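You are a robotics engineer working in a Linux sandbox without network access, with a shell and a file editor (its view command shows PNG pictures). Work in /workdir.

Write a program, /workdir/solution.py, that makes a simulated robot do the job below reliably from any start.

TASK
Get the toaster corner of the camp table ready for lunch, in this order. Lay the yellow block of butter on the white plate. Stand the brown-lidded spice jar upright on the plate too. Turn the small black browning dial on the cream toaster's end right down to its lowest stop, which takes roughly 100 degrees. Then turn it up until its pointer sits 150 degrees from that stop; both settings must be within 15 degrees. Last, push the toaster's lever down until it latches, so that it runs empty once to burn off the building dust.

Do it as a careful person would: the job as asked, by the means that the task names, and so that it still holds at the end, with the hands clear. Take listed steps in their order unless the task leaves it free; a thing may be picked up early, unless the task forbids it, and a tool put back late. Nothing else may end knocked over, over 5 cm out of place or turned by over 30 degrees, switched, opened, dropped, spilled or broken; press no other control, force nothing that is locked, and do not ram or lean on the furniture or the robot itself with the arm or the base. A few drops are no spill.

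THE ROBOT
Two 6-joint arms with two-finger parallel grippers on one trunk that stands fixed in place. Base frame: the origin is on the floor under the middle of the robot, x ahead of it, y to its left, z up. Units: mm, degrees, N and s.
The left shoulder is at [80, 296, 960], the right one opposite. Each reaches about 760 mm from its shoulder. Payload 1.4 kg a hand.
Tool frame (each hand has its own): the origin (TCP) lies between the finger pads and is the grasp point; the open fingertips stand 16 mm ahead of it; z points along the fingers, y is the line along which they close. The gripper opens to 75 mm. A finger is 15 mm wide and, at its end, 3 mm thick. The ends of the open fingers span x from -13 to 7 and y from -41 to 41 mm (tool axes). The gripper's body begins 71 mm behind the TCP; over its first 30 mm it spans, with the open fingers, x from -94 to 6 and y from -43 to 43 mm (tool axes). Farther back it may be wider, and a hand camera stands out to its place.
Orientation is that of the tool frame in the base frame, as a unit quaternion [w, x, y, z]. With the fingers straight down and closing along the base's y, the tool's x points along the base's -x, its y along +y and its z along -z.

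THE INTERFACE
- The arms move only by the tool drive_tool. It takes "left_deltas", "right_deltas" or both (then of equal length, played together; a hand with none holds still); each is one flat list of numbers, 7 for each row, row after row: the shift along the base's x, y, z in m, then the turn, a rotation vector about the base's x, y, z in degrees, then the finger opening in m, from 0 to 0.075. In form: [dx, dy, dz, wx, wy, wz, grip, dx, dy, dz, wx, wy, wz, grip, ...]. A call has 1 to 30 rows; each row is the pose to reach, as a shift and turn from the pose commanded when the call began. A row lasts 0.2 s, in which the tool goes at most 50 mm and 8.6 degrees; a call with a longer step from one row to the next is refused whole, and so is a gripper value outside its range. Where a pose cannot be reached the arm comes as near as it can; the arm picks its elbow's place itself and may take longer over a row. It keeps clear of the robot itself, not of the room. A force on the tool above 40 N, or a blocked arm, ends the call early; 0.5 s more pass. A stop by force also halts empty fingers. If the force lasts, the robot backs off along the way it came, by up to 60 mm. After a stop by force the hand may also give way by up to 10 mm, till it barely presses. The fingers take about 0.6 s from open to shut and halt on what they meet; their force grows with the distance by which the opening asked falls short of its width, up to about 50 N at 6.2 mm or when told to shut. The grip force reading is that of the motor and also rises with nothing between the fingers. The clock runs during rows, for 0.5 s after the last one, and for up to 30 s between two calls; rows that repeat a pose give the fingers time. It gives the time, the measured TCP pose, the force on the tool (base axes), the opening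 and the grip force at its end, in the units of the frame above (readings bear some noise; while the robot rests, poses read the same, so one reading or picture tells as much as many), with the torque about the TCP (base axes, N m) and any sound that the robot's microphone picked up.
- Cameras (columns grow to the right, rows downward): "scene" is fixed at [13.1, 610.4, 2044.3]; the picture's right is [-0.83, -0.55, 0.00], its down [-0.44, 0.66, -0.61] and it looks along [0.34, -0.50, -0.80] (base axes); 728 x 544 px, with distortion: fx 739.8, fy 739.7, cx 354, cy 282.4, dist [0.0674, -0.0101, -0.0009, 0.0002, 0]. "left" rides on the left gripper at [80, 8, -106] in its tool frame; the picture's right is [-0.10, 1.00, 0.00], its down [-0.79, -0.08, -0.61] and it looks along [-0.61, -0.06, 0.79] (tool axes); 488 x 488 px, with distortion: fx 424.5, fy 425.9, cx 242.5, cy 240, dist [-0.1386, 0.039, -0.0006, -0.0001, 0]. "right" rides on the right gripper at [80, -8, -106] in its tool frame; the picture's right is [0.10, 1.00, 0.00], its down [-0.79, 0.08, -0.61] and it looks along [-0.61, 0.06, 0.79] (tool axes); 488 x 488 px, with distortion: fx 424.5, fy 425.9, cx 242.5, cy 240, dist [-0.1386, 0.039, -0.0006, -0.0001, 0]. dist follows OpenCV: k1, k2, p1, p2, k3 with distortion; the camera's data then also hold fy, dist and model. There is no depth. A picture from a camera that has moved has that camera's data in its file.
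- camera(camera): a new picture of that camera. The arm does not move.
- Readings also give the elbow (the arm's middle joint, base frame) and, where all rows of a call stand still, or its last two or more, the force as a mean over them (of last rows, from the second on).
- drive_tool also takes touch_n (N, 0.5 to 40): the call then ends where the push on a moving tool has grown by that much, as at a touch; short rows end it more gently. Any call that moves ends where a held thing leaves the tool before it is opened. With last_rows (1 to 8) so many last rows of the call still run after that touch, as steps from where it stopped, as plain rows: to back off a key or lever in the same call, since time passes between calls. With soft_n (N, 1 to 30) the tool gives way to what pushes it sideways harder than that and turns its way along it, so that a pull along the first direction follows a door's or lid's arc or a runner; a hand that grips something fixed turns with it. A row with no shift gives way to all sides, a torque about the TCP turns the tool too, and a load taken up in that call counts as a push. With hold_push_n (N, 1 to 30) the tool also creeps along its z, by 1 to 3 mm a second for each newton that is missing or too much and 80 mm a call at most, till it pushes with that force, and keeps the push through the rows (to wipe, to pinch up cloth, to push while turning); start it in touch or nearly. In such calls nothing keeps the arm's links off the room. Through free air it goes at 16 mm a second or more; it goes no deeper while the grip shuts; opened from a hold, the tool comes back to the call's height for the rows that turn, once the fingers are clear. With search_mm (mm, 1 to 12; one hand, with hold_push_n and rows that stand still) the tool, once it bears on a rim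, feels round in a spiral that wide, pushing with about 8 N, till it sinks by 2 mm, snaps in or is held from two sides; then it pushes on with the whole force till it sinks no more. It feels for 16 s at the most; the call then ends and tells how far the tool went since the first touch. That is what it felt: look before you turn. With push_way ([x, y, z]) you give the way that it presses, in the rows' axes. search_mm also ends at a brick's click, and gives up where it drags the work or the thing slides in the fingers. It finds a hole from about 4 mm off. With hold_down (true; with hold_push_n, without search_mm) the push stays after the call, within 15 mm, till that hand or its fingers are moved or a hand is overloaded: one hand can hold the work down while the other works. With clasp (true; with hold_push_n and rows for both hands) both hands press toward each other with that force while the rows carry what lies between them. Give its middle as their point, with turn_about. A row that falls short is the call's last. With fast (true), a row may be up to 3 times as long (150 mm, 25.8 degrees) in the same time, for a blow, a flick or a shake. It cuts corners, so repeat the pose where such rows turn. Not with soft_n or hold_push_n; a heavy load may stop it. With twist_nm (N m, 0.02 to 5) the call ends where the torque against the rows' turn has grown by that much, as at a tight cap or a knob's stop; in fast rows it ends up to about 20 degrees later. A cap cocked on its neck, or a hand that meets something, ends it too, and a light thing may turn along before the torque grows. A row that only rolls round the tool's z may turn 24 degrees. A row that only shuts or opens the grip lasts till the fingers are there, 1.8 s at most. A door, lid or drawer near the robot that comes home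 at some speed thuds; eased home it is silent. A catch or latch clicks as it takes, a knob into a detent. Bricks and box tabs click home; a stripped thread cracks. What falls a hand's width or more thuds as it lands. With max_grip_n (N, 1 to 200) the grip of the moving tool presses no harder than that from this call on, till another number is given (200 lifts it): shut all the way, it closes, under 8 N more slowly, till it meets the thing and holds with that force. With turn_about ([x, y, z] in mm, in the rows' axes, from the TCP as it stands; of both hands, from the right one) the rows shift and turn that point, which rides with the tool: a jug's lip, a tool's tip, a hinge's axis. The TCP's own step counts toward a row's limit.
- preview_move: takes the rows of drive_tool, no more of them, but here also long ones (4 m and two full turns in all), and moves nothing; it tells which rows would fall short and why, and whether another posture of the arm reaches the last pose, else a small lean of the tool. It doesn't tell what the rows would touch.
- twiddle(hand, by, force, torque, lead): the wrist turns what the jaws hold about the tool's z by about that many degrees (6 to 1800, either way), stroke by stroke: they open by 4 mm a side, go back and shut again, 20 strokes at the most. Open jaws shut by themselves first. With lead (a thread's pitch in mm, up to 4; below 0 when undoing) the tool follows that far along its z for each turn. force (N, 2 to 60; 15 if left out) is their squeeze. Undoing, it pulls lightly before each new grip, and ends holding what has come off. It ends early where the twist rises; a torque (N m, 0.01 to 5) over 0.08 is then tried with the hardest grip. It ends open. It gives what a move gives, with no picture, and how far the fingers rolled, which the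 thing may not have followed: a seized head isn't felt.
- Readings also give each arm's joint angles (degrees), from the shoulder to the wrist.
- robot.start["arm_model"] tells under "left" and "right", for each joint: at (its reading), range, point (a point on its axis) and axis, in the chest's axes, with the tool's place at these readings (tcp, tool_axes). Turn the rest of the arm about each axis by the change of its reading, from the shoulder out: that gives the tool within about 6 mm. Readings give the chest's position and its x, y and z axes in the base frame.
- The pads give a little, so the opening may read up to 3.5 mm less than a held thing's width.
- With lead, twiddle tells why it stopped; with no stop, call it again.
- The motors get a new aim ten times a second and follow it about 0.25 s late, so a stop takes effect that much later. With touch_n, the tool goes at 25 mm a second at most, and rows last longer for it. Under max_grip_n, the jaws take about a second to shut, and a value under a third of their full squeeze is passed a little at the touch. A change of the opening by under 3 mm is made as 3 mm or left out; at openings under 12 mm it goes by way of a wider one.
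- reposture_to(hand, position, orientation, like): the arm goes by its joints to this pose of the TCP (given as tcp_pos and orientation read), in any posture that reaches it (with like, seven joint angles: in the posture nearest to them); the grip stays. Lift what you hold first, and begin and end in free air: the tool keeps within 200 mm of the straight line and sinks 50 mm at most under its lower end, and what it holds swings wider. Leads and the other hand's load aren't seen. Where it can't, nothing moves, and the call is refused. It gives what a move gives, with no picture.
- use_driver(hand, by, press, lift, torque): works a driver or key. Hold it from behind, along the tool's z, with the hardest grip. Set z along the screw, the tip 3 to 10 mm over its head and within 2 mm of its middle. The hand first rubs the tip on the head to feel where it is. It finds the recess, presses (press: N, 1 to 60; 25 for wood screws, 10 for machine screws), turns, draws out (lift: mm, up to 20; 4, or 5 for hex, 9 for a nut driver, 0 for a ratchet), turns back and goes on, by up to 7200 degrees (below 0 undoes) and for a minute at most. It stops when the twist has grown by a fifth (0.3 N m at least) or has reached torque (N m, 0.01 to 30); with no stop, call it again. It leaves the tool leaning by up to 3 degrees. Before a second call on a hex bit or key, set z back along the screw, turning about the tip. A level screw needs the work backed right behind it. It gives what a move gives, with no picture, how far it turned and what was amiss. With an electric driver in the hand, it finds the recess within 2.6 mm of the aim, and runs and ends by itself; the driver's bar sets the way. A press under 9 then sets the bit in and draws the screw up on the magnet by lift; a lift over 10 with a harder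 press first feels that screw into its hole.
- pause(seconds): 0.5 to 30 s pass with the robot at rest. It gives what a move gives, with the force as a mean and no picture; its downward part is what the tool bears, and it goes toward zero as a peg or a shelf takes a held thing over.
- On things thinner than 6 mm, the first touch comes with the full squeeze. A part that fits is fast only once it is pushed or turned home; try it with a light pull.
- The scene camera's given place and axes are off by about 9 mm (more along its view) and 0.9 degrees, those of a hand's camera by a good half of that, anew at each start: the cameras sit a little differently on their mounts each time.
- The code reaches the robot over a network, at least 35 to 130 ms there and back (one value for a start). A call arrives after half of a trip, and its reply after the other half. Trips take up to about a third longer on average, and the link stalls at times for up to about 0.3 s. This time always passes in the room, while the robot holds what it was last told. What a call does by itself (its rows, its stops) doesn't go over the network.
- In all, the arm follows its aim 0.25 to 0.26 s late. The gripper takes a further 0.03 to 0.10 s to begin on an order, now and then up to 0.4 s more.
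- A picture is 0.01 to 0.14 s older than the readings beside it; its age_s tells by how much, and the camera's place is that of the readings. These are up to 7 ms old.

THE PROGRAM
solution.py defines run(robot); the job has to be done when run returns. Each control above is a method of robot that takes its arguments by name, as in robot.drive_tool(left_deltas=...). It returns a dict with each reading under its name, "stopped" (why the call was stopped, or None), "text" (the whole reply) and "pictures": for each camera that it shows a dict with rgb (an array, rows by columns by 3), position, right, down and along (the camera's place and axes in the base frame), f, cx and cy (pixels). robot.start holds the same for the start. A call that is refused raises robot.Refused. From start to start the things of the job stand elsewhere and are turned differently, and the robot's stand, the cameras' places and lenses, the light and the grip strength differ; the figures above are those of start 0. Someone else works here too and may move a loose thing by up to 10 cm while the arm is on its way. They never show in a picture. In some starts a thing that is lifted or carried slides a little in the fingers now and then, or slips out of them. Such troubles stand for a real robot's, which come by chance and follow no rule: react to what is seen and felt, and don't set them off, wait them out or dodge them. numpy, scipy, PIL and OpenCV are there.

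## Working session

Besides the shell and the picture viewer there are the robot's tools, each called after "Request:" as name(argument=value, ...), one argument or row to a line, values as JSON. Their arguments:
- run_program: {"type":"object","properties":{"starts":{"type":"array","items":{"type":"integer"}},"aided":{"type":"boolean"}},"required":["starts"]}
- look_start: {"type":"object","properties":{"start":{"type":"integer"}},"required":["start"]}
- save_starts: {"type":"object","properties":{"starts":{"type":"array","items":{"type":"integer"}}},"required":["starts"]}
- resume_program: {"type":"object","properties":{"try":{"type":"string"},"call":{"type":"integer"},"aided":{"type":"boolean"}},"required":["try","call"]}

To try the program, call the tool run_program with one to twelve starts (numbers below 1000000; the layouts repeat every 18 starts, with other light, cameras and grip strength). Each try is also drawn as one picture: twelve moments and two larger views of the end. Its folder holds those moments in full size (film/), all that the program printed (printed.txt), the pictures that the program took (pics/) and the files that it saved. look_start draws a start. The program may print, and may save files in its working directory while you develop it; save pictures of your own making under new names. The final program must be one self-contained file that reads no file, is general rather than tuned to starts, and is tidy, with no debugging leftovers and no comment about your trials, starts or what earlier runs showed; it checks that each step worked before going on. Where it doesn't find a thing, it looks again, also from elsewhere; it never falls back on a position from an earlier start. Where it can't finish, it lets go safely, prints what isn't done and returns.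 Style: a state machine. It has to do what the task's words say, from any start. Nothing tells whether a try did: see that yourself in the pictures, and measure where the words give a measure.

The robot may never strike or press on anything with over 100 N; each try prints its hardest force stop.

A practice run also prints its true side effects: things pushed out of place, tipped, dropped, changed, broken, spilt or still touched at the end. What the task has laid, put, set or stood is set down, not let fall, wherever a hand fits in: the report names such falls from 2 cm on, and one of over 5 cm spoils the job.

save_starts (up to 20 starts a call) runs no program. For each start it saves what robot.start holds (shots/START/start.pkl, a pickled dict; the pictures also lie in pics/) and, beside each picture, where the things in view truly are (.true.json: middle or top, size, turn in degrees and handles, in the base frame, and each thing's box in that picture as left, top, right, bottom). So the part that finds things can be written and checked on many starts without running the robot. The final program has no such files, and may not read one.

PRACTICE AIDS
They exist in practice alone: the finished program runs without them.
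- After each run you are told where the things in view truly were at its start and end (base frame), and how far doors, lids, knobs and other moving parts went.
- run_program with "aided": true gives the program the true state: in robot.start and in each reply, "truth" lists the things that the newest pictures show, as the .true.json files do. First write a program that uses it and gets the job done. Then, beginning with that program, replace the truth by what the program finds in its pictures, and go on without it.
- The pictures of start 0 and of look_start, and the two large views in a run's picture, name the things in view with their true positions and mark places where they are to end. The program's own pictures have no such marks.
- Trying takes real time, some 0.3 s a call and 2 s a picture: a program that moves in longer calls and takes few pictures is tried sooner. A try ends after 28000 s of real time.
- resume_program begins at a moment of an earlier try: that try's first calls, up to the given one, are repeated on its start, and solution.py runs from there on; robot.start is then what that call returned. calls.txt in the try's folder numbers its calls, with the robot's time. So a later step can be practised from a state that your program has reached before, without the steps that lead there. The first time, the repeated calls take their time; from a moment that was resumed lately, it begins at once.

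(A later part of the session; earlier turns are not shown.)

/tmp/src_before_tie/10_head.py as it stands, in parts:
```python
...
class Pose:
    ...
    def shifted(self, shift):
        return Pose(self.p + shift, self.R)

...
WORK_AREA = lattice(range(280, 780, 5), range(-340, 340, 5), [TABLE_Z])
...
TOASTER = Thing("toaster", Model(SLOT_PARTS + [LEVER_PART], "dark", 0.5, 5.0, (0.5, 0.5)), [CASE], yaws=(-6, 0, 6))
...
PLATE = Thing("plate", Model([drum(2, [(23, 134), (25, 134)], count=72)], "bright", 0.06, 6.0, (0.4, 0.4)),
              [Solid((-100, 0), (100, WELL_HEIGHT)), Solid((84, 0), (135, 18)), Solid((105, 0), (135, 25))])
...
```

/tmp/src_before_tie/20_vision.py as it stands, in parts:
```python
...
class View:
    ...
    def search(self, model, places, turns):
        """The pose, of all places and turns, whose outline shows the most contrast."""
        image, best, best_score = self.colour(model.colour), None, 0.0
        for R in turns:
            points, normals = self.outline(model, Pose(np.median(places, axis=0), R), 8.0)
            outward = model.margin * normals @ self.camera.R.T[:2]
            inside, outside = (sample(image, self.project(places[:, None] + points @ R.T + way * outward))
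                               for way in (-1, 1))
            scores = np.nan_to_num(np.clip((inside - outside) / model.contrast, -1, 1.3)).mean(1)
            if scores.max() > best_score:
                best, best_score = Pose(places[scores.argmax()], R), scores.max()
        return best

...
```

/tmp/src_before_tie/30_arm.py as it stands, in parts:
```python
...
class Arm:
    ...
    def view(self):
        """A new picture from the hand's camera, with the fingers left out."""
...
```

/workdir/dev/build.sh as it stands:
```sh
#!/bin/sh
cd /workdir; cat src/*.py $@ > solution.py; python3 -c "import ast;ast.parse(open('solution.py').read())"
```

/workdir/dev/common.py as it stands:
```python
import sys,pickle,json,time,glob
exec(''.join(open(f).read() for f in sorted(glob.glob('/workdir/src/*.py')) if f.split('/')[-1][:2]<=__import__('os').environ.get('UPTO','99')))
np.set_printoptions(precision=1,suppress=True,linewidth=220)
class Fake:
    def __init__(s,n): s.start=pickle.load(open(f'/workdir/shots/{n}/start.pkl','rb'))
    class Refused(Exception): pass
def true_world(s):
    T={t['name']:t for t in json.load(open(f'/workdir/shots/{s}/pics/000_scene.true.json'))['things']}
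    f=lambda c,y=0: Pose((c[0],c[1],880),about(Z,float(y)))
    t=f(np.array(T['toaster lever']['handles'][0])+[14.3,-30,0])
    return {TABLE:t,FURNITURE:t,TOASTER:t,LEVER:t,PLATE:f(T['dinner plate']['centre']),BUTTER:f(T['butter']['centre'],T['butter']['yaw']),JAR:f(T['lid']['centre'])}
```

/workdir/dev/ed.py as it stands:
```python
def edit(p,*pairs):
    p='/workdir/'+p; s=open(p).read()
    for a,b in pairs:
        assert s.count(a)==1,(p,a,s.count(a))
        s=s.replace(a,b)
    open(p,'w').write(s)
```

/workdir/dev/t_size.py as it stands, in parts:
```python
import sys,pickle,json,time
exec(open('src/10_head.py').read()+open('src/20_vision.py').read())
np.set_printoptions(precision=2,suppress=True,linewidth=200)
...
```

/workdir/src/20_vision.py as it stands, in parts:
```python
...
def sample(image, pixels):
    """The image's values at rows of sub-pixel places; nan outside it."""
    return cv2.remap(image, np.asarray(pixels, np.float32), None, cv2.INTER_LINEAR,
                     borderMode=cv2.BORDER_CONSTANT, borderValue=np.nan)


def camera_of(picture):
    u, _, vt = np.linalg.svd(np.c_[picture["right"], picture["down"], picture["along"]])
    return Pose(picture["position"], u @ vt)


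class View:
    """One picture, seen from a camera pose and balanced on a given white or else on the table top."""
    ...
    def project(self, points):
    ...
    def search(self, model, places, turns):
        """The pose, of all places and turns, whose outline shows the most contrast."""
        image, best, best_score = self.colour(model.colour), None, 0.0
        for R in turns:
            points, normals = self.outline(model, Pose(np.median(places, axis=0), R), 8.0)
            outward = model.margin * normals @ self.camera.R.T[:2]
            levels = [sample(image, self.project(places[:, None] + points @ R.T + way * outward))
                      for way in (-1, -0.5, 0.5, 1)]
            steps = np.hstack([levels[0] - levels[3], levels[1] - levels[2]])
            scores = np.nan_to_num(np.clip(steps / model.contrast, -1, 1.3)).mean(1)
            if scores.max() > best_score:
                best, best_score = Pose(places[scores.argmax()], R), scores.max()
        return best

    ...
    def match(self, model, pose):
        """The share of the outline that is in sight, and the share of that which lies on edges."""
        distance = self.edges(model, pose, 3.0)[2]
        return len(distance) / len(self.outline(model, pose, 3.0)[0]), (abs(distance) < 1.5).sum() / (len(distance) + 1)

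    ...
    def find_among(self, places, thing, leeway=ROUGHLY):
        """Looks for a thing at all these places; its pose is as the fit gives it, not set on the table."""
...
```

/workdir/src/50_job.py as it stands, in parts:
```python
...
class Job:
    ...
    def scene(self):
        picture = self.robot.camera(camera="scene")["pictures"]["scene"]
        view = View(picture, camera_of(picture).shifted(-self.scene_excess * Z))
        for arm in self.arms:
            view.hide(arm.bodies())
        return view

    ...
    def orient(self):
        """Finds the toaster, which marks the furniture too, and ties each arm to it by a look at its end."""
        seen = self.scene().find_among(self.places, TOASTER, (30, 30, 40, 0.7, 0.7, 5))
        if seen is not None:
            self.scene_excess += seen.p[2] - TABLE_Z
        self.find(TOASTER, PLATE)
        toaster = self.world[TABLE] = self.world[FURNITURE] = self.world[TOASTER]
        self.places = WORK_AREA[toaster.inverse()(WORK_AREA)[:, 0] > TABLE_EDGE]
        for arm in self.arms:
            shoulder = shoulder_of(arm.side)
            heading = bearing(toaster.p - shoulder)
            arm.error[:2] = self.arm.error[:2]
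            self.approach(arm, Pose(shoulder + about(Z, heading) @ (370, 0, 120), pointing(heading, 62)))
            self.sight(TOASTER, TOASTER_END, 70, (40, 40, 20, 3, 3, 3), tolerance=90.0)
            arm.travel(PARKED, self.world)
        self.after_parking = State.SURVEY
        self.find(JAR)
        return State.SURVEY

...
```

View /tmp/a.png

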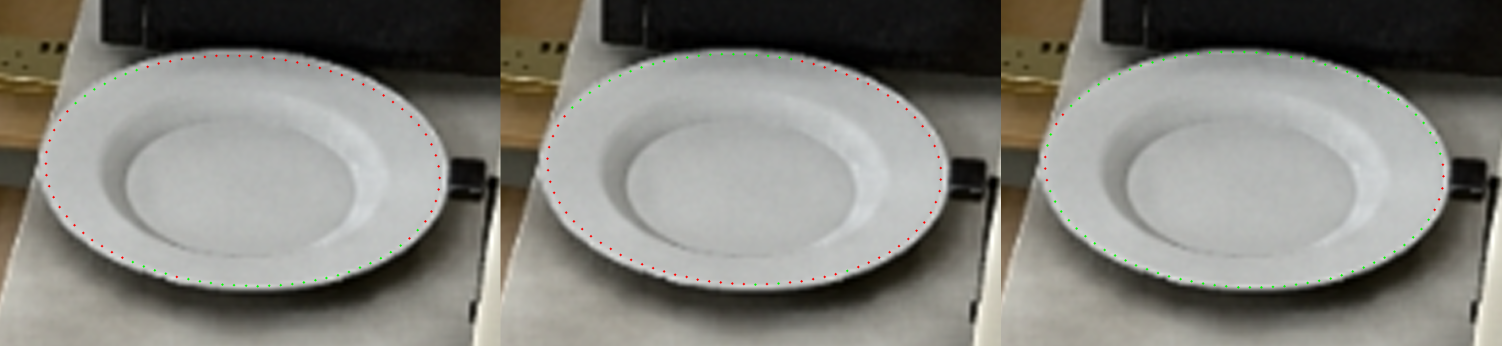

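```bash
cd /workdir && python3 - <<'EOF'
exec(open('dev/ed.py').read())
edit('src/20_vision.py',
('''            levels = [sample(image, self.project(places[:, None] + points @ R.T + way * outward))
                      for way in (-1, -0.5, 0.5, 1)]
            steps = np.hstack([levels[0] - levels[3], levels[1] - levels[2]])
            scores = np.nan_to_num(np.clip(steps / model.contrast, -1, 1.3)).mean(1)
''','''            inside, outside = (sample(image, self.project(places[:, None] + points @ R.T + way * outward))
                               for way in (-1, 1))
            scores = np.nan_to_num(np.clip((inside - outside) / model.contrast, -1, 1.3)).mean(1)
'''))
EOF
cat > /tmp/t.py <<'EOF'
exec(open('/workdir/dev/common.py').read())
for s in [27,149,118,119,136,158,108,141]+list(range(1,18))+[19,20]:
    try: L=pickle.load(open(f'runs/029_start{s}/log.pkl','rb')); pic=[e for e in L if e.get('tag')=='scene'][0]['reply']['pictures']['scene']
    except Exception: pic=Fake(s).start['pictures']['scene']
    v=View(pic,camera_of(pic)); w=true_world(s%18)
    t=v.find_among(WORK_AREA,TOASTER,(30,30,40,.7,.7,5))
    out=[]
    for dz in (-30,0,30):
        v.camera=camera_of(pic).shifted(-dz*Z)
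        for lee in ((30,30,40,.7,.7,5),(60,60,60,.7,.7,5)):
            p=v.find_among(WORK_AREA,PLATE,lee); out.append('   --    ' if p is None else f"{p.p[2]-880+dz:4.0f}/{v.match(PLATE.model,p)[1]:.2f}")
    print(s,t and round(t.p[2]-880),out,flush=True)
EOF
python3 /tmp/t.py
```

```text
27 None ['  38/0.97', '  45/0.98', '  43/0.98', '  46/0.98', '  46/0.98', '  47/0.98']
149 0 ['  15/0.99', '  17/0.99', '  17/0.99', '  17/0.99', '  18/0.99', '  17/0.98']
118 3 ['   7/0.93', '   7/0.93', '   7/0.91', '   7/0.91', '   8/0.91', '   8/0.91']
119 -1 ['   6/0.99', '   6/0.99', '   6/0.99', '   6/0.99', '   6/0.99', '   6/0.99']
136 -15 [' -10/0.88', '  -9/0.88', '  -9/0.88', '  -9/0.88', '  -8/0.88', '  -9/0.88']
158 5 ['   4/0.66', '   4/0.66', '   5/0.67', '   5/0.68', '   8/0.66', '   7/0.66']
108 6 ['   5/0.72', '   6/0.73', '   6/0.72', '   6/0.72', '   6/0.72', '   7/0.72']
141 -12 ['  -6/0.99', '  -6/0.99', '  -5/0.99', '  -5/0.99', '  -5/0.99', '  -5/0.99']
1 -26 [' -18/0.91', ' -17/0.91', ' -16/0.91', ' -17/0.91', ' -14/0.91', ' -16/0.91']
2 -14 ['  -9/0.73', '  -9/0.73', '  -9/0.74', '  -9/0.73', '   --    ', '   --    ']
3 3 ['   4/0.99', '   4/0.99', '   4/0.99', '   4/0.99', '   4/0.99', '   4/0.99']
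4 -18 [' -19/0.99', ' -19/0.99', ' -19/0.99', ' -19/0.99', '  35/0.67', '  35/0.66']
5 6 ['  16/0.92', '  16/0.92', '  16/0.92', '  16/0.92', '  16/0.92', '  16/0.92']
6 10 ['  18/0.95', '  18/0.95', '  18/0.95', '  18/0.95', '  19/0.95', '  19/0.95']
7 -3 ['  -4/0.99', '  -4/0.99', '  -4/0.99', '  -4/0.99', '  -4/0.99', '  -4/0.99']
8 -13 [' -22/0.67', ' -20/0.68', '   4/0.69', '   7/0.66', '  -2/0.70', '   9/0.69']
9 -22 [' -23/0.99', ' -23/0.99', ' -23/0.99', ' -23/0.99', ' -23/0.99', ' -23/0.99']
10 5 ['   --    ', '   --    ', '   8/0.54', '   9/0.54', '  32/0.41', '  32/0.42']
11 -3 ['   0/0.87', '   0/0.87', '   0/0.87', '   0/0.87', '   0/0.87', '   0/0.87']
12 -8 ['   4/0.99', '   4/0.99', '   4/0.99', '   4/0.99', '   5/0.99', '   5/0.99']
13 8 [' -27/0.50', ' -25/0.49', '   7/0.59', '   7/0.58', '   7/0.58', '   8/0.59']
14 -7 ['  -3/0.98', '  -3/0.98', '  -3/0.98', '  -3/0.98', '  -2/0.98', '  -2/0.98']
15 -37 [' -27/0.99', ' -27/0.99', ' -26/0.99', ' -27/0.99', ' -26/0.99', ' -27/0.99']
16 -11 ['  -9/0.95', '  -9/0.94', '  -9/0.94', '  -9/0.94', '  -8/0.94', '  -9/0.94']
17 20 ['   3/0.66', '  17/0.65', '  26/0.95', '  26/0.95', '  26/0.95', '  26/0.95']
19 2 ['  -1/0.72', '   1/0.72', '   3/0.73', '   3/0.73', '   4/0.72', '   4/0.72']
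20 4 ['   4/0.86', '   4/0.86', '   4/0.86', '   4/0.86', '   4/0.86', '   4/0.86']
```

```bash
cd /workdir && python3 - <<'EOF'
exec(open('dev/ed.py').read())
edit('src/50_job.py',
('''        seen = self.scene().find_among(self.places, TOASTER, (30, 30, 40, 0.7, 0.7, 5))
        if seen is not None:
''','''        view, leeway = self.scene(), (40, 40, 40, 0.7, 0.7, 5)
        seen = view.find_among(self.places, TOASTER, leeway) or view.find_among(self.places, PLATE, leeway)
        if seen is not None:
'''))
EOF
sed -n '/def orient/,/def survey/p' src/50_job.py; dev/build.sh dev/rec.py
```

```text
    def orient(self):
        """Finds the toaster, which marks the furniture too, and ties each arm to it by a look at its end."""
        view, leeway = self.scene(), (40, 40, 40, 0.7, 0.7, 5)
        seen = view.find_among(self.places, TOASTER, leeway) or view.find_among(self.places, PLATE, leeway)
        if seen is not None:
            self.scene_excess += seen.p[2] - TABLE_Z
        self.find(TOASTER, PLATE)
        toaster = self.world[TABLE] = self.world[FURNITURE] = self.world[TOASTER]
        self.places = WORK_AREA[toaster.inverse()(WORK_AREA)[:, 0] > TABLE_EDGE]
        for arm in self.arms:
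            shoulder = shoulder_of(arm.side)
            heading = bearing(toaster.p - shoulder)
            arm.error[:2] = self.arm.error[:2]
            self.approach(arm, Pose(shoulder + about(Z, heading) @ (370, 0, 120), pointing(heading, 62)))
            self.sight(TOASTER, TOASTER_END, 70, (40, 40, 20, 3, 3, 3), tolerance=90.0)
            arm.travel(PARKED, self.world)
        self.after_parking = State.SURVEY
        self.find(JAR)
        return State.SURVEY

    def survey(self):
```

Request:
run_program(
  starts=[27,149,118,136],
)

```text
start 27: the program ran to its end; ended at 338 s after 166 calls; force stops 0; side effects: none; picture: runs/030_start27/film.png
truly, at the start (base frame, mm): butter middle [366.0, -152.0, 898.0], turned 36.0 degrees; dinner plate middle [460.0, 130.0, 892.0], turned 180.0 degrees; spice jar middle [482.0, -211.0, 930.0], turned -28.0 degrees; toaster browning dial middle [612.0, -80.0, 918.0], turned to 100.0 degrees (shut 0.0, open 250.0); toaster lever middle [721.0, -50.0, 1006.0], slid to -0.0 (shut 0.0, open 76.0); microwave power dial middle [330.0, 327.0, 1074.0], turned to 180.0 degrees (shut 0.0, open 180.0); slice of bread middle [431.0, 431.0, 1157.0]; microwave timer dial middle [330.0, 327.0, 977.0], turned to 0.0 degrees (shut 0.0, open 300.0); microwave door middle [358.0, 556.0, 1021.0], turned to 0.0 degrees (shut 0.0, open 100.0); slice of bread middle [431.0, 571.0, 1157.0]; lid middle [482.0, -211.0, 974.0], turned -28.0 degrees; green hand towel middle [639.0, -572.0, 913.0], its own corners [[768.0, -399.0, 913.0], [526.0, -396.0, 913.0], [517.0, -737.0, 913.0], [760.0, -740.0, 913.0]], 100% lying open
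truly, at the end (base frame, mm): butter middle [440.0, 147.0, 904.0], turned 61.0 degrees; dinner plate middle [460.0, 130.0, 892.0], turned -180.0 degrees; spice jar middle [503.0, 119.0, 936.0], turned -27.0 degrees; toaster browning dial middle [611.0, -80.0, 918.0], turned to 150.0 degrees (shut 0.0, open 250.0); toaster lever middle [721.0, -50.0, 931.0], slid to 75.4 (shut 0.0, open 76.0); microwave timer dial middle [330.0, 327.0, 977.0], turned to 0.0 degrees (shut 0.0, open 300.0); microwave power dial middle [330.0, 327.0, 1074.0], turned to 180.0 degrees (shut 0.0, open 180.0); microwave door middle [358.0, 556.0, 1021.0], turned to 0.0 degrees (shut 0.0, open 100.0); slice of bread middle [431.0, 431.0, 1157.0]; lid middle [503.0, 119.0, 981.0], turned -27.0 degrees; slice of bread middle [431.0, 571.0, 1157.0]
truly, parts that move: toaster browning dial turns from 0 (shut) to 250 (open) degrees: 100 at the start, -0 to 150.1 on the way, 150 at the end; toaster lever slides from 0 (shut) to 76 (open) mm: -0 at the start, -0 to 75.4 on the way, 75.4 at the end; microwave power dial turns from 0 (shut) to 180 (open) degrees: 180 at the start, 180 to 180 on the way, 180 at the end; microwave timer dial turns from 0 (shut) to 300 (open) degrees: 0 at the start, 0 to 0 on the way, 0 at the end; microwave door turns from 0 (shut) to 100 (open) degrees: 0 at the start, 0 to 0 on the way, 0 at the end; toaster cancel button slides from 0 (shut) to 2 (open) mm: -0 at the start, -0 to -0 on the way, -0 at the end
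done: butter laid on the plate
done: spice jar stood on the plate
done: dial turned down to its stop
done: dial turned up by 150 degrees
done: lever latched

start 149: the program ran to its end; ended at 329 s after 169 calls; force stops 0; side effects: none; picture: runs/030_start149/film.png
truly, at the start (base frame, mm): butter middle [435.0, -113.0, 898.0], turned -56.0 degrees; dinner plate middle [466.0, 120.0, 892.0], turned 90.0 degrees; spice jar middle [400.0, -242.0, 930.0], turned -9.0 degrees; toaster browning dial middle [612.0, -80.0, 918.0], turned to 100.0 degrees (shut 0.0, open 250.0); toaster lever middle [721.0, -50.0, 1006.0], slid to -0.0 (shut 0.0, open 76.0); microwave power dial middle [330.0, 327.0, 1074.0], turned to 180.0 degrees (shut 0.0, open 180.0); microwave timer dial middle [330.0, 327.0, 977.0], turned to 0.0 degrees (shut 0.0, open 300.0); slice of bread middle [538.0, 332.0, 1157.0]; lid middle [400.0, -242.0, 974.0], turned -9.0 degrees; slice of bread middle [537.0, 472.0, 1157.0]; microwave door middle [358.0, 556.0, 1021.0], turned to 0.0 degrees (shut 0.0, open 100.0); green hand towel middle [639.0, -572.0, 913.0], its own corners [[768.0, -399.0, 913.0], [526.0, -396.0, 913.0], [517.0, -737.0, 913.0], [760.0, -740.0, 913.0]], 100% lying open
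truly, at the end (base frame, mm): butter middle [474.0, 154.0, 904.0], turned -9.0 degrees; dinner plate middle [466.0, 120.0, 892.0], turned 90.0 degrees; spice jar middle [460.0, 104.0, 936.0], turned 6.0 degrees; toaster browning dial middle [611.0, -80.0, 918.0], turned to 150.2 degrees (shut 0.0, open 250.0); toaster lever middle [721.0, -50.0, 931.0], slid to 75.4 (shut 0.0, open 76.0); microwave timer dial middle [330.0, 327.0, 977.0], turned to 0.0 degrees (shut 0.0, open 300.0); microwave power dial middle [330.0, 327.0, 1074.0], turned to 180.0 degrees (shut 0.0, open 180.0); microwave door middle [358.0, 556.0, 1021.0], turned to 0.0 degrees (shut 0.0, open 100.0); lid middle [460.0, 104.0, 981.0], turned 6.0 degrees; slice of bread middle [538.0, 332.0, 1157.0]; slice of bread middle [537.0, 472.0, 1157.0]
truly, parts that move: toaster browning dial turns from 0 (shut) to 250 (open) degrees: 100 at the start, 0 to 150.2 on the way, 150.2 at the end; toaster lever slides from 0 (shut) to 76 (open) mm: -0 at the start, -0 to 75.4 on the way, 75.4 at the end; microwave power dial turns from 0 (shut) to 180 (open) degrees: 180 at the start, 180 to 180 on the way, 180 at the end; microwave timer dial turns from 0 (shut) to 300 (open) degrees: 0 at the start, 0 to 0 on the way, 0 at the end; microwave door turns from 0 (shut) to 100 (open) degrees: 0 at the start, 0 to 0 on the way, 0 at the end; toaster cancel button slides from 0 (shut) to 2 (open) mm: -0 at the start, -0 to -0 on the way, -0 at the end
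done: butter laid on the plate
done: spice jar stood on the plate
done: dial turned down to its stop
done: dial turned up by 150 degrees
done: lever latched

start 118: the program ran to its end; ended at 359 s after 176 calls; force stops 0; side effects: none; picture: runs/030_start118/film.png
truly, at the start (base frame, mm): butter middle [446.0, -58.0, 898.0], turned -14.0 degrees; dinner plate middle [472.0, 143.0, 892.0], turned 2.0 degrees; spice jar middle [547.0, -208.0, 930.0], turned -108.0 degrees; toaster browning dial middle [662.0, -30.0, 918.0], turned to 100.0 degrees (shut 0.0, open 250.0); toaster lever middle [771.0, 0.0, 1006.0], slid to -0.0 (shut 0.0, open 76.0); lid middle [547.0, -208.0, 974.0], turned -108.0 degrees; toaster cancel button middle [665.0, 30.0, 918.0], slid to -0.0 (shut 0.0, open 2.0); slice of bread middle [588.0, 414.0, 1157.0]; green hand towel middle [689.0, -522.0, 913.0], its own corners [[818.0, -349.0, 913.0], [576.0, -346.0, 913.0], [567.0, -687.0, 913.0], [810.0, -690.0, 913.0]], 100% lying open
truly, at the end (base frame, mm): butter middle [483.0, 172.0, 904.0], turned -10.0 degrees; dinner plate middle [472.0, 143.0, 892.0], turned 2.0 degrees; spice jar middle [465.0, 105.0, 936.0], turned -89.0 degrees; toaster browning dial middle [661.0, -30.0, 918.0], turned to 150.4 degrees (shut 0.0, open 250.0); toaster lever middle [771.0, 0.0, 931.0], slid to 75.4 (shut 0.0, open 76.0); lid middle [465.0, 105.0, 981.0], turned -89.0 degrees
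truly, parts that move: toaster browning dial turns from 0 (shut) to 250 (open) degrees: 100 at the start, -0 to 150.6 on the way, 150.4 at the end; toaster lever slides from 0 (shut) to 76 (open) mm: -0 at the start, -0 to 75.4 on the way, 75.4 at the end; toaster cancel button slides from 0 (shut) to 2 (open) mm: -0 at the start, -0 to -0 on the way, -0 at the end
done: butter laid on the plate
done: spice jar stood on the plate
done: dial turned down to its stop
done: dial turned up by 150 degrees
done: lever latched

start 136: the program ran to its end; ended at 338 s after 174 calls; force stops 1, the hardest at 41 N; side effects: none; picture: runs/030_start136/film.png
truly, at the start (base frame, mm): butter middle [446.0, -58.0, 898.0], turned -14.0 degrees; dinner plate middle [472.0, 143.0, 892.0], turned 2.0 degrees; spice jar middle [547.0, -208.0, 930.0], turned -108.0 degrees; toaster browning dial middle [662.0, -30.0, 918.0], turned to 100.0 degrees (shut 0.0, open 250.0); toaster lever middle [771.0, 0.0, 1006.0], slid to -0.0 (shut 0.0, open 76.0); lid middle [547.0, -208.0, 974.0], turned -108.0 degrees; toaster cancel button middle [665.0, 30.0, 918.0], slid to -0.0 (shut 0.0, open 2.0); slice of bread middle [588.0, 414.0, 1157.0]; green hand towel middle [689.0, -522.0, 913.0], its own corners [[818.0, -349.0, 913.0], [576.0, -346.0, 913.0], [567.0, -687.0, 913.0], [810.0, -690.0, 913.0]], 100% lying open
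truly, at the end (base frame, mm): butter middle [482.0, 174.0, 904.0], turned -10.0 degrees; dinner plate middle [472.0, 143.0, 892.0], turned 2.0 degrees; spice jar middle [472.0, 106.0, 936.0], turned -82.0 degrees; toaster browning dial middle [662.0, -30.0, 918.0], turned to 150.2 degrees (shut 0.0, open 250.0); toaster lever middle [771.0, 0.0, 931.0], slid to 75.4 (shut 0.0, open 76.0); lid middle [472.0, 106.0, 981.0], turned -82.0 degrees
truly, parts that move: toaster browning dial turns from 0 (shut) to 250 (open) degrees: 100 at the start, 0 to 150.2 on the way, 150.2 at the end; toaster lever slides from 0 (shut) to 76 (open) mm: -0 at the start, -0 to 75.4 on the way, 75.4 at the end; toaster cancel button slides from 0 (shut) to 2 (open) mm: -0 at the start, -0 to -0 on the way, -0 at the end
done: butter laid on the plate
done: spice jar stood on the plate
done: dial turned down to its stop
done: dial turned up by 150 degrees
PRESS_LEVER: the right arm was stopped: stopped in row 15 (right hand): the force on the tool passed its limit at 41 N (the readings are from after the stop); the commanded pose is now the measured one
done: lever latched
```

```bash
cd /workdir; grep -E "==|locate|correct|TROUBLE" runs/030_start27/notes.txt | cut -c1-170 | head -90
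```

```text
[0] == PARK
[3] == ORIENT
[4]   locate dark 3 None
[4]   locate bright 1 (array([485. , 114.7, 924.3]), -0.3, [1.0, 0.98])
[5]   locate dark 3 None
[5]   locate bright 1 (array([485.1, 110.4, 883.1]), -3.5, [1.0, 0.97])
[8]   locate bright 1 (array([455.5, 123.4, 865.7]), -3.5, [0.88, 0.99])
[8]   locate bright 1 (array([484.5, 114.5, 880. ]), -3.5, [0.88, 0.99])
[8]   locate dark 3 (array([644.7, -92.5, 879. ]), 1.4, [1.0, 0.92])
[11]   locate dark 4 (array([617.9, -81.6, 878. ]), 1.6, [1.0, 0.93])
[11]   correct right by [ 18.4 -20.9  -2.8   2.1  -0.3  -0.2] error [ 18.4 -20.9  -2.8   2.1  -0.3  -0.2]
[16]   locate dark 4 (array([627.1, -96.2, 864.9]), -0.6, [1.0, 0.94])
[16]   correct left by [ -8.6 -10.5  -0.8   0.4  -3.6   2. ] error [  9.8 -31.4  -0.8   0.4  -3.6   2. ]
[19]   locate brown 1 (array([ 505.1, -231.7,  880.3]), -1.4, [1.0, 0.95])
[19] == SURVEY
[20]   locate dark 3 None
[20]   locate bright 1 (array([485. , 110.2, 883.2]), -3.6, [1.0, 0.97])
[20]   locate yellow 1 (array([ 390.6, -168.4,  875.9]), 35.5, [1.0, 0.98])
[23]   locate bright 1 (array([475.5, 110.1, 878. ]), -3.6, [0.89, 0.99])
[23]   locate bright 1 (array([484.5, 114.6, 880. ]), -3.6, [0.89, 0.99])
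[23]   locate dark 3 (array([642.3, -93.8, 879.1]), 2.3, [1.0, 0.92])
[24]   locate brown 1 (array([ 505.2, -233.4,  881.7]), -2.4, [1.0, 0.95])
[24] == CHOOSE
[24] == PICK butter right 17 goal [460.3 128.6 886. ]
[26]   locate yellow 1 (array([ 391.7, -168.7,  874.6]), 37.1, [1.0, 0.95])
[26]   correct right by [ 0.9 -2.8  6.5 -0.3  1.4 -1.6] error [ 19.3 -23.7   3.8   1.8   1.1  -1.8]
[29]   locate yellow 1 (array([ 391.1, -172.8,  881.2]), 35.4, [1.0, 0.92])
[29]   correct right by [ 0.3 -0.5 -1.2  0.3  0.   0.2] error [ 19.7 -24.2   2.5   2.1   1.1  -1.6]
[35]   locate bright 1 (array([485.2, 113.4, 881.1]), -3.6, [0.76, 0.99])
[35]   locate brown 1 (array([ 505.3, -234.7,  882.8]), -2.7, [1.0, 0.95])
[36] == CARRY
[38]   locate bright 1 (array([485.2, 116.6, 879.1]), -3.3, [0.6, 0.98])
[38]   locate brown 1 (array([ 505.3, -234.4,  882.6]), -2.6, [1.0, 0.95])
[42]   locate bright 1 (array([485. , 107.8, 885.2]), -3.0, [0.58, 0.98])
[42]   locate brown 1 (array([ 505. , -231.5,  880.1]), -2.8, [1.0, 0.95])
[43] == SET_DOWN
[49] == PARK
[51] == SURVEY
[52]   locate dark 3 None
[52]   locate bright 1 (array([485. , 110.2, 883.2]), -3.6, [1.0, 0.97])
[52]   locate yellow 1 (array([464.6, 133.2, 883.4]), 60.9, [1.0, 0.97])
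[55]   locate bright 1 (array([480.1, 100.8, 876.6]), -3.7, [0.9, 0.99])
[55]   locate bright 1 (array([484.5, 114.6, 880. ]), -3.7, [0.9, 0.99])
[55]   locate dark 3 (array([640. , -96.4, 878.8]), 0.3, [1.0, 0.88])
[56]   locate brown 1 (array([ 505.2, -233.3,  881.6]), -2.5, [1.0, 0.95])
[56] == CHOOSE
[56] == PICK jar right 19 goal [520.5  98.6 886. ]
[58]   locate brown 1 (array([ 499.1, -236.5,  881.4]), -2.5, [1.0, 0.99])
[58]   correct right by [ 5.8  4.9 -1.5  0.1 -0.   0. ] error [ 25.5 -19.3   1.1   2.2   1.   -1.6]
[60]   locate brown 1 (array([ 507. , -232.5,  879.2]), -2.5, [1.0, 0.92])
[60]   correct right by [-1.9  1.   0.9  0.1  0.1 -0. ] error [ 23.6 -18.2   1.9   2.3   1.1  -1.6]
[66]   locate bright 1 (array([485.2, 111.1, 883. ]), -2.4, [0.58, 0.98])
[66]   locate yellow 1 (array([465.7, 128.3, 886.9]), 62.6, [0.55, 0.95])
[67] == CARRY
[69]   locate bright 1 (array([485.1, 111.2, 883.4]), -2.6, [0.4, 0.97])
[69]   locate yellow 1 None
[73]   locate bright 1 (array([485.1, 112.6, 881.3]), -5.3, [0.6, 0.98])
[73]   locate yellow 1 (array([465.2, 130.8, 883.9]), 59.7, [0.39, 0.94])
[74] == SET_DOWN
[80] == PARK
[83] == SURVEY
[84]   locate dark 3 None
[84]   locate bright 1 (array([485.1, 110.3, 883.2]), -3.5, [1.0, 0.97])
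[84]   locate yellow 1 (array([463.5, 136.6, 881. ]), 62.1, [0.63, 0.96])
[87]   locate bright 1 (array([484. , 107.4, 877.3]), -3.5, [0.9, 0.99])
[87]   locate bright 1 (array([484.6, 114.7, 880. ]), -3.5, [0.9, 0.99])
[87]   locate dark 3 (array([637.9, -96.9, 878.9]), -0.3, [1.0, 0.91])
[88]   locate brown 1 (array([526.1,  98. , 887.8]), -0.5, [1.0, 0.94])
[88] == CHOOSE
[88] == REACH_DIAL
[91]   locate dark 3 (array([647.1, -96.2, 880.3]), -2.0, [0.64, 0.99])
[91]   correct right by [-15.8  -6.5  -0.9  -0.3  -0.4   1.7] error [  7.8 -24.7   1.    2.    0.7   0.1]
[94] == DIAL_DOWN
[95]   locate dark 3 (array([629.2, -99.5, 880. ]), -0.7, [1.0, 0.96])
[95]   correct right by [ 1.8 -0.8 -0.  -0.  -0.   0.4] error [  9.6 -25.5   1.    1.9   0.6   0.6]
[97]   locate dark 3 (array([ 633. , -100.4,  879.5]), -0.7, [0.88, 0.98])
[97]   correct right by [-2.4  0.3  0.3 -0.3 -0.4  0.4] error [  7.2 -25.2   1.3   1.6   0.2   1. ]
[102]   locate dark 3 (array([ 626.5, -101.1,  881.3]), 0.2, [0.45, 0.94])
[102]   correct right by [ 4.6  0.7 -1.2  0.6  0.3 -0.5] error [ 11.9 -24.5   0.1   2.2   0.5   0.4]
[104]   locate dark 3 (array([635.2, -99.7, 878.7]), -0.9, [0.89, 0.99])
[104]   correct right by [-4.5 -0.3  1.2 -0.6 -0.3  0.6] error [  7.4 -24.8   1.4   1.6   0.2   1.1]
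[110]   locate dark 3 (array([ 626.3, -100.3,  881.5]), 0.2, [0.45, 0.93])
[110]   correct right by [ 4.8 -0.1 -1.4  0.6  0.3 -0.5] error [ 12.2 -24.9  -0.    2.2   0.5   0.6]
[112]   locate dark 3 (array([634.1, -99.4, 878.5]), -0.7, [1.0, 0.96])
[112]   correct right by [-3.1 -0.6  1.6 -0.4  0.1  0.4] error [  9.1 -25.5   1.6   1.9   0.6   1. ]
[117]   locate dark 3 (array([629.2, -99.5, 881.4]), -0.2, [0.54, 0.94])
[117]   correct right by [ 1.7 -0.8 -1.4  0.2 -0.  -0.1] error [ 10.8 -26.2   0.1   2.1   0.6   1. ]
[117] == DIAL_UP
[118]   locate dark 3 (array([ 630.8, -100.1,  880. ]), -0.3, [0.54, 0.94])
[118]   correct right by [-0.   0.  -0.   0.  -0.1 -0. ] error [ 10.7 -26.2   0.1   2.1   0.4   1. ]
```

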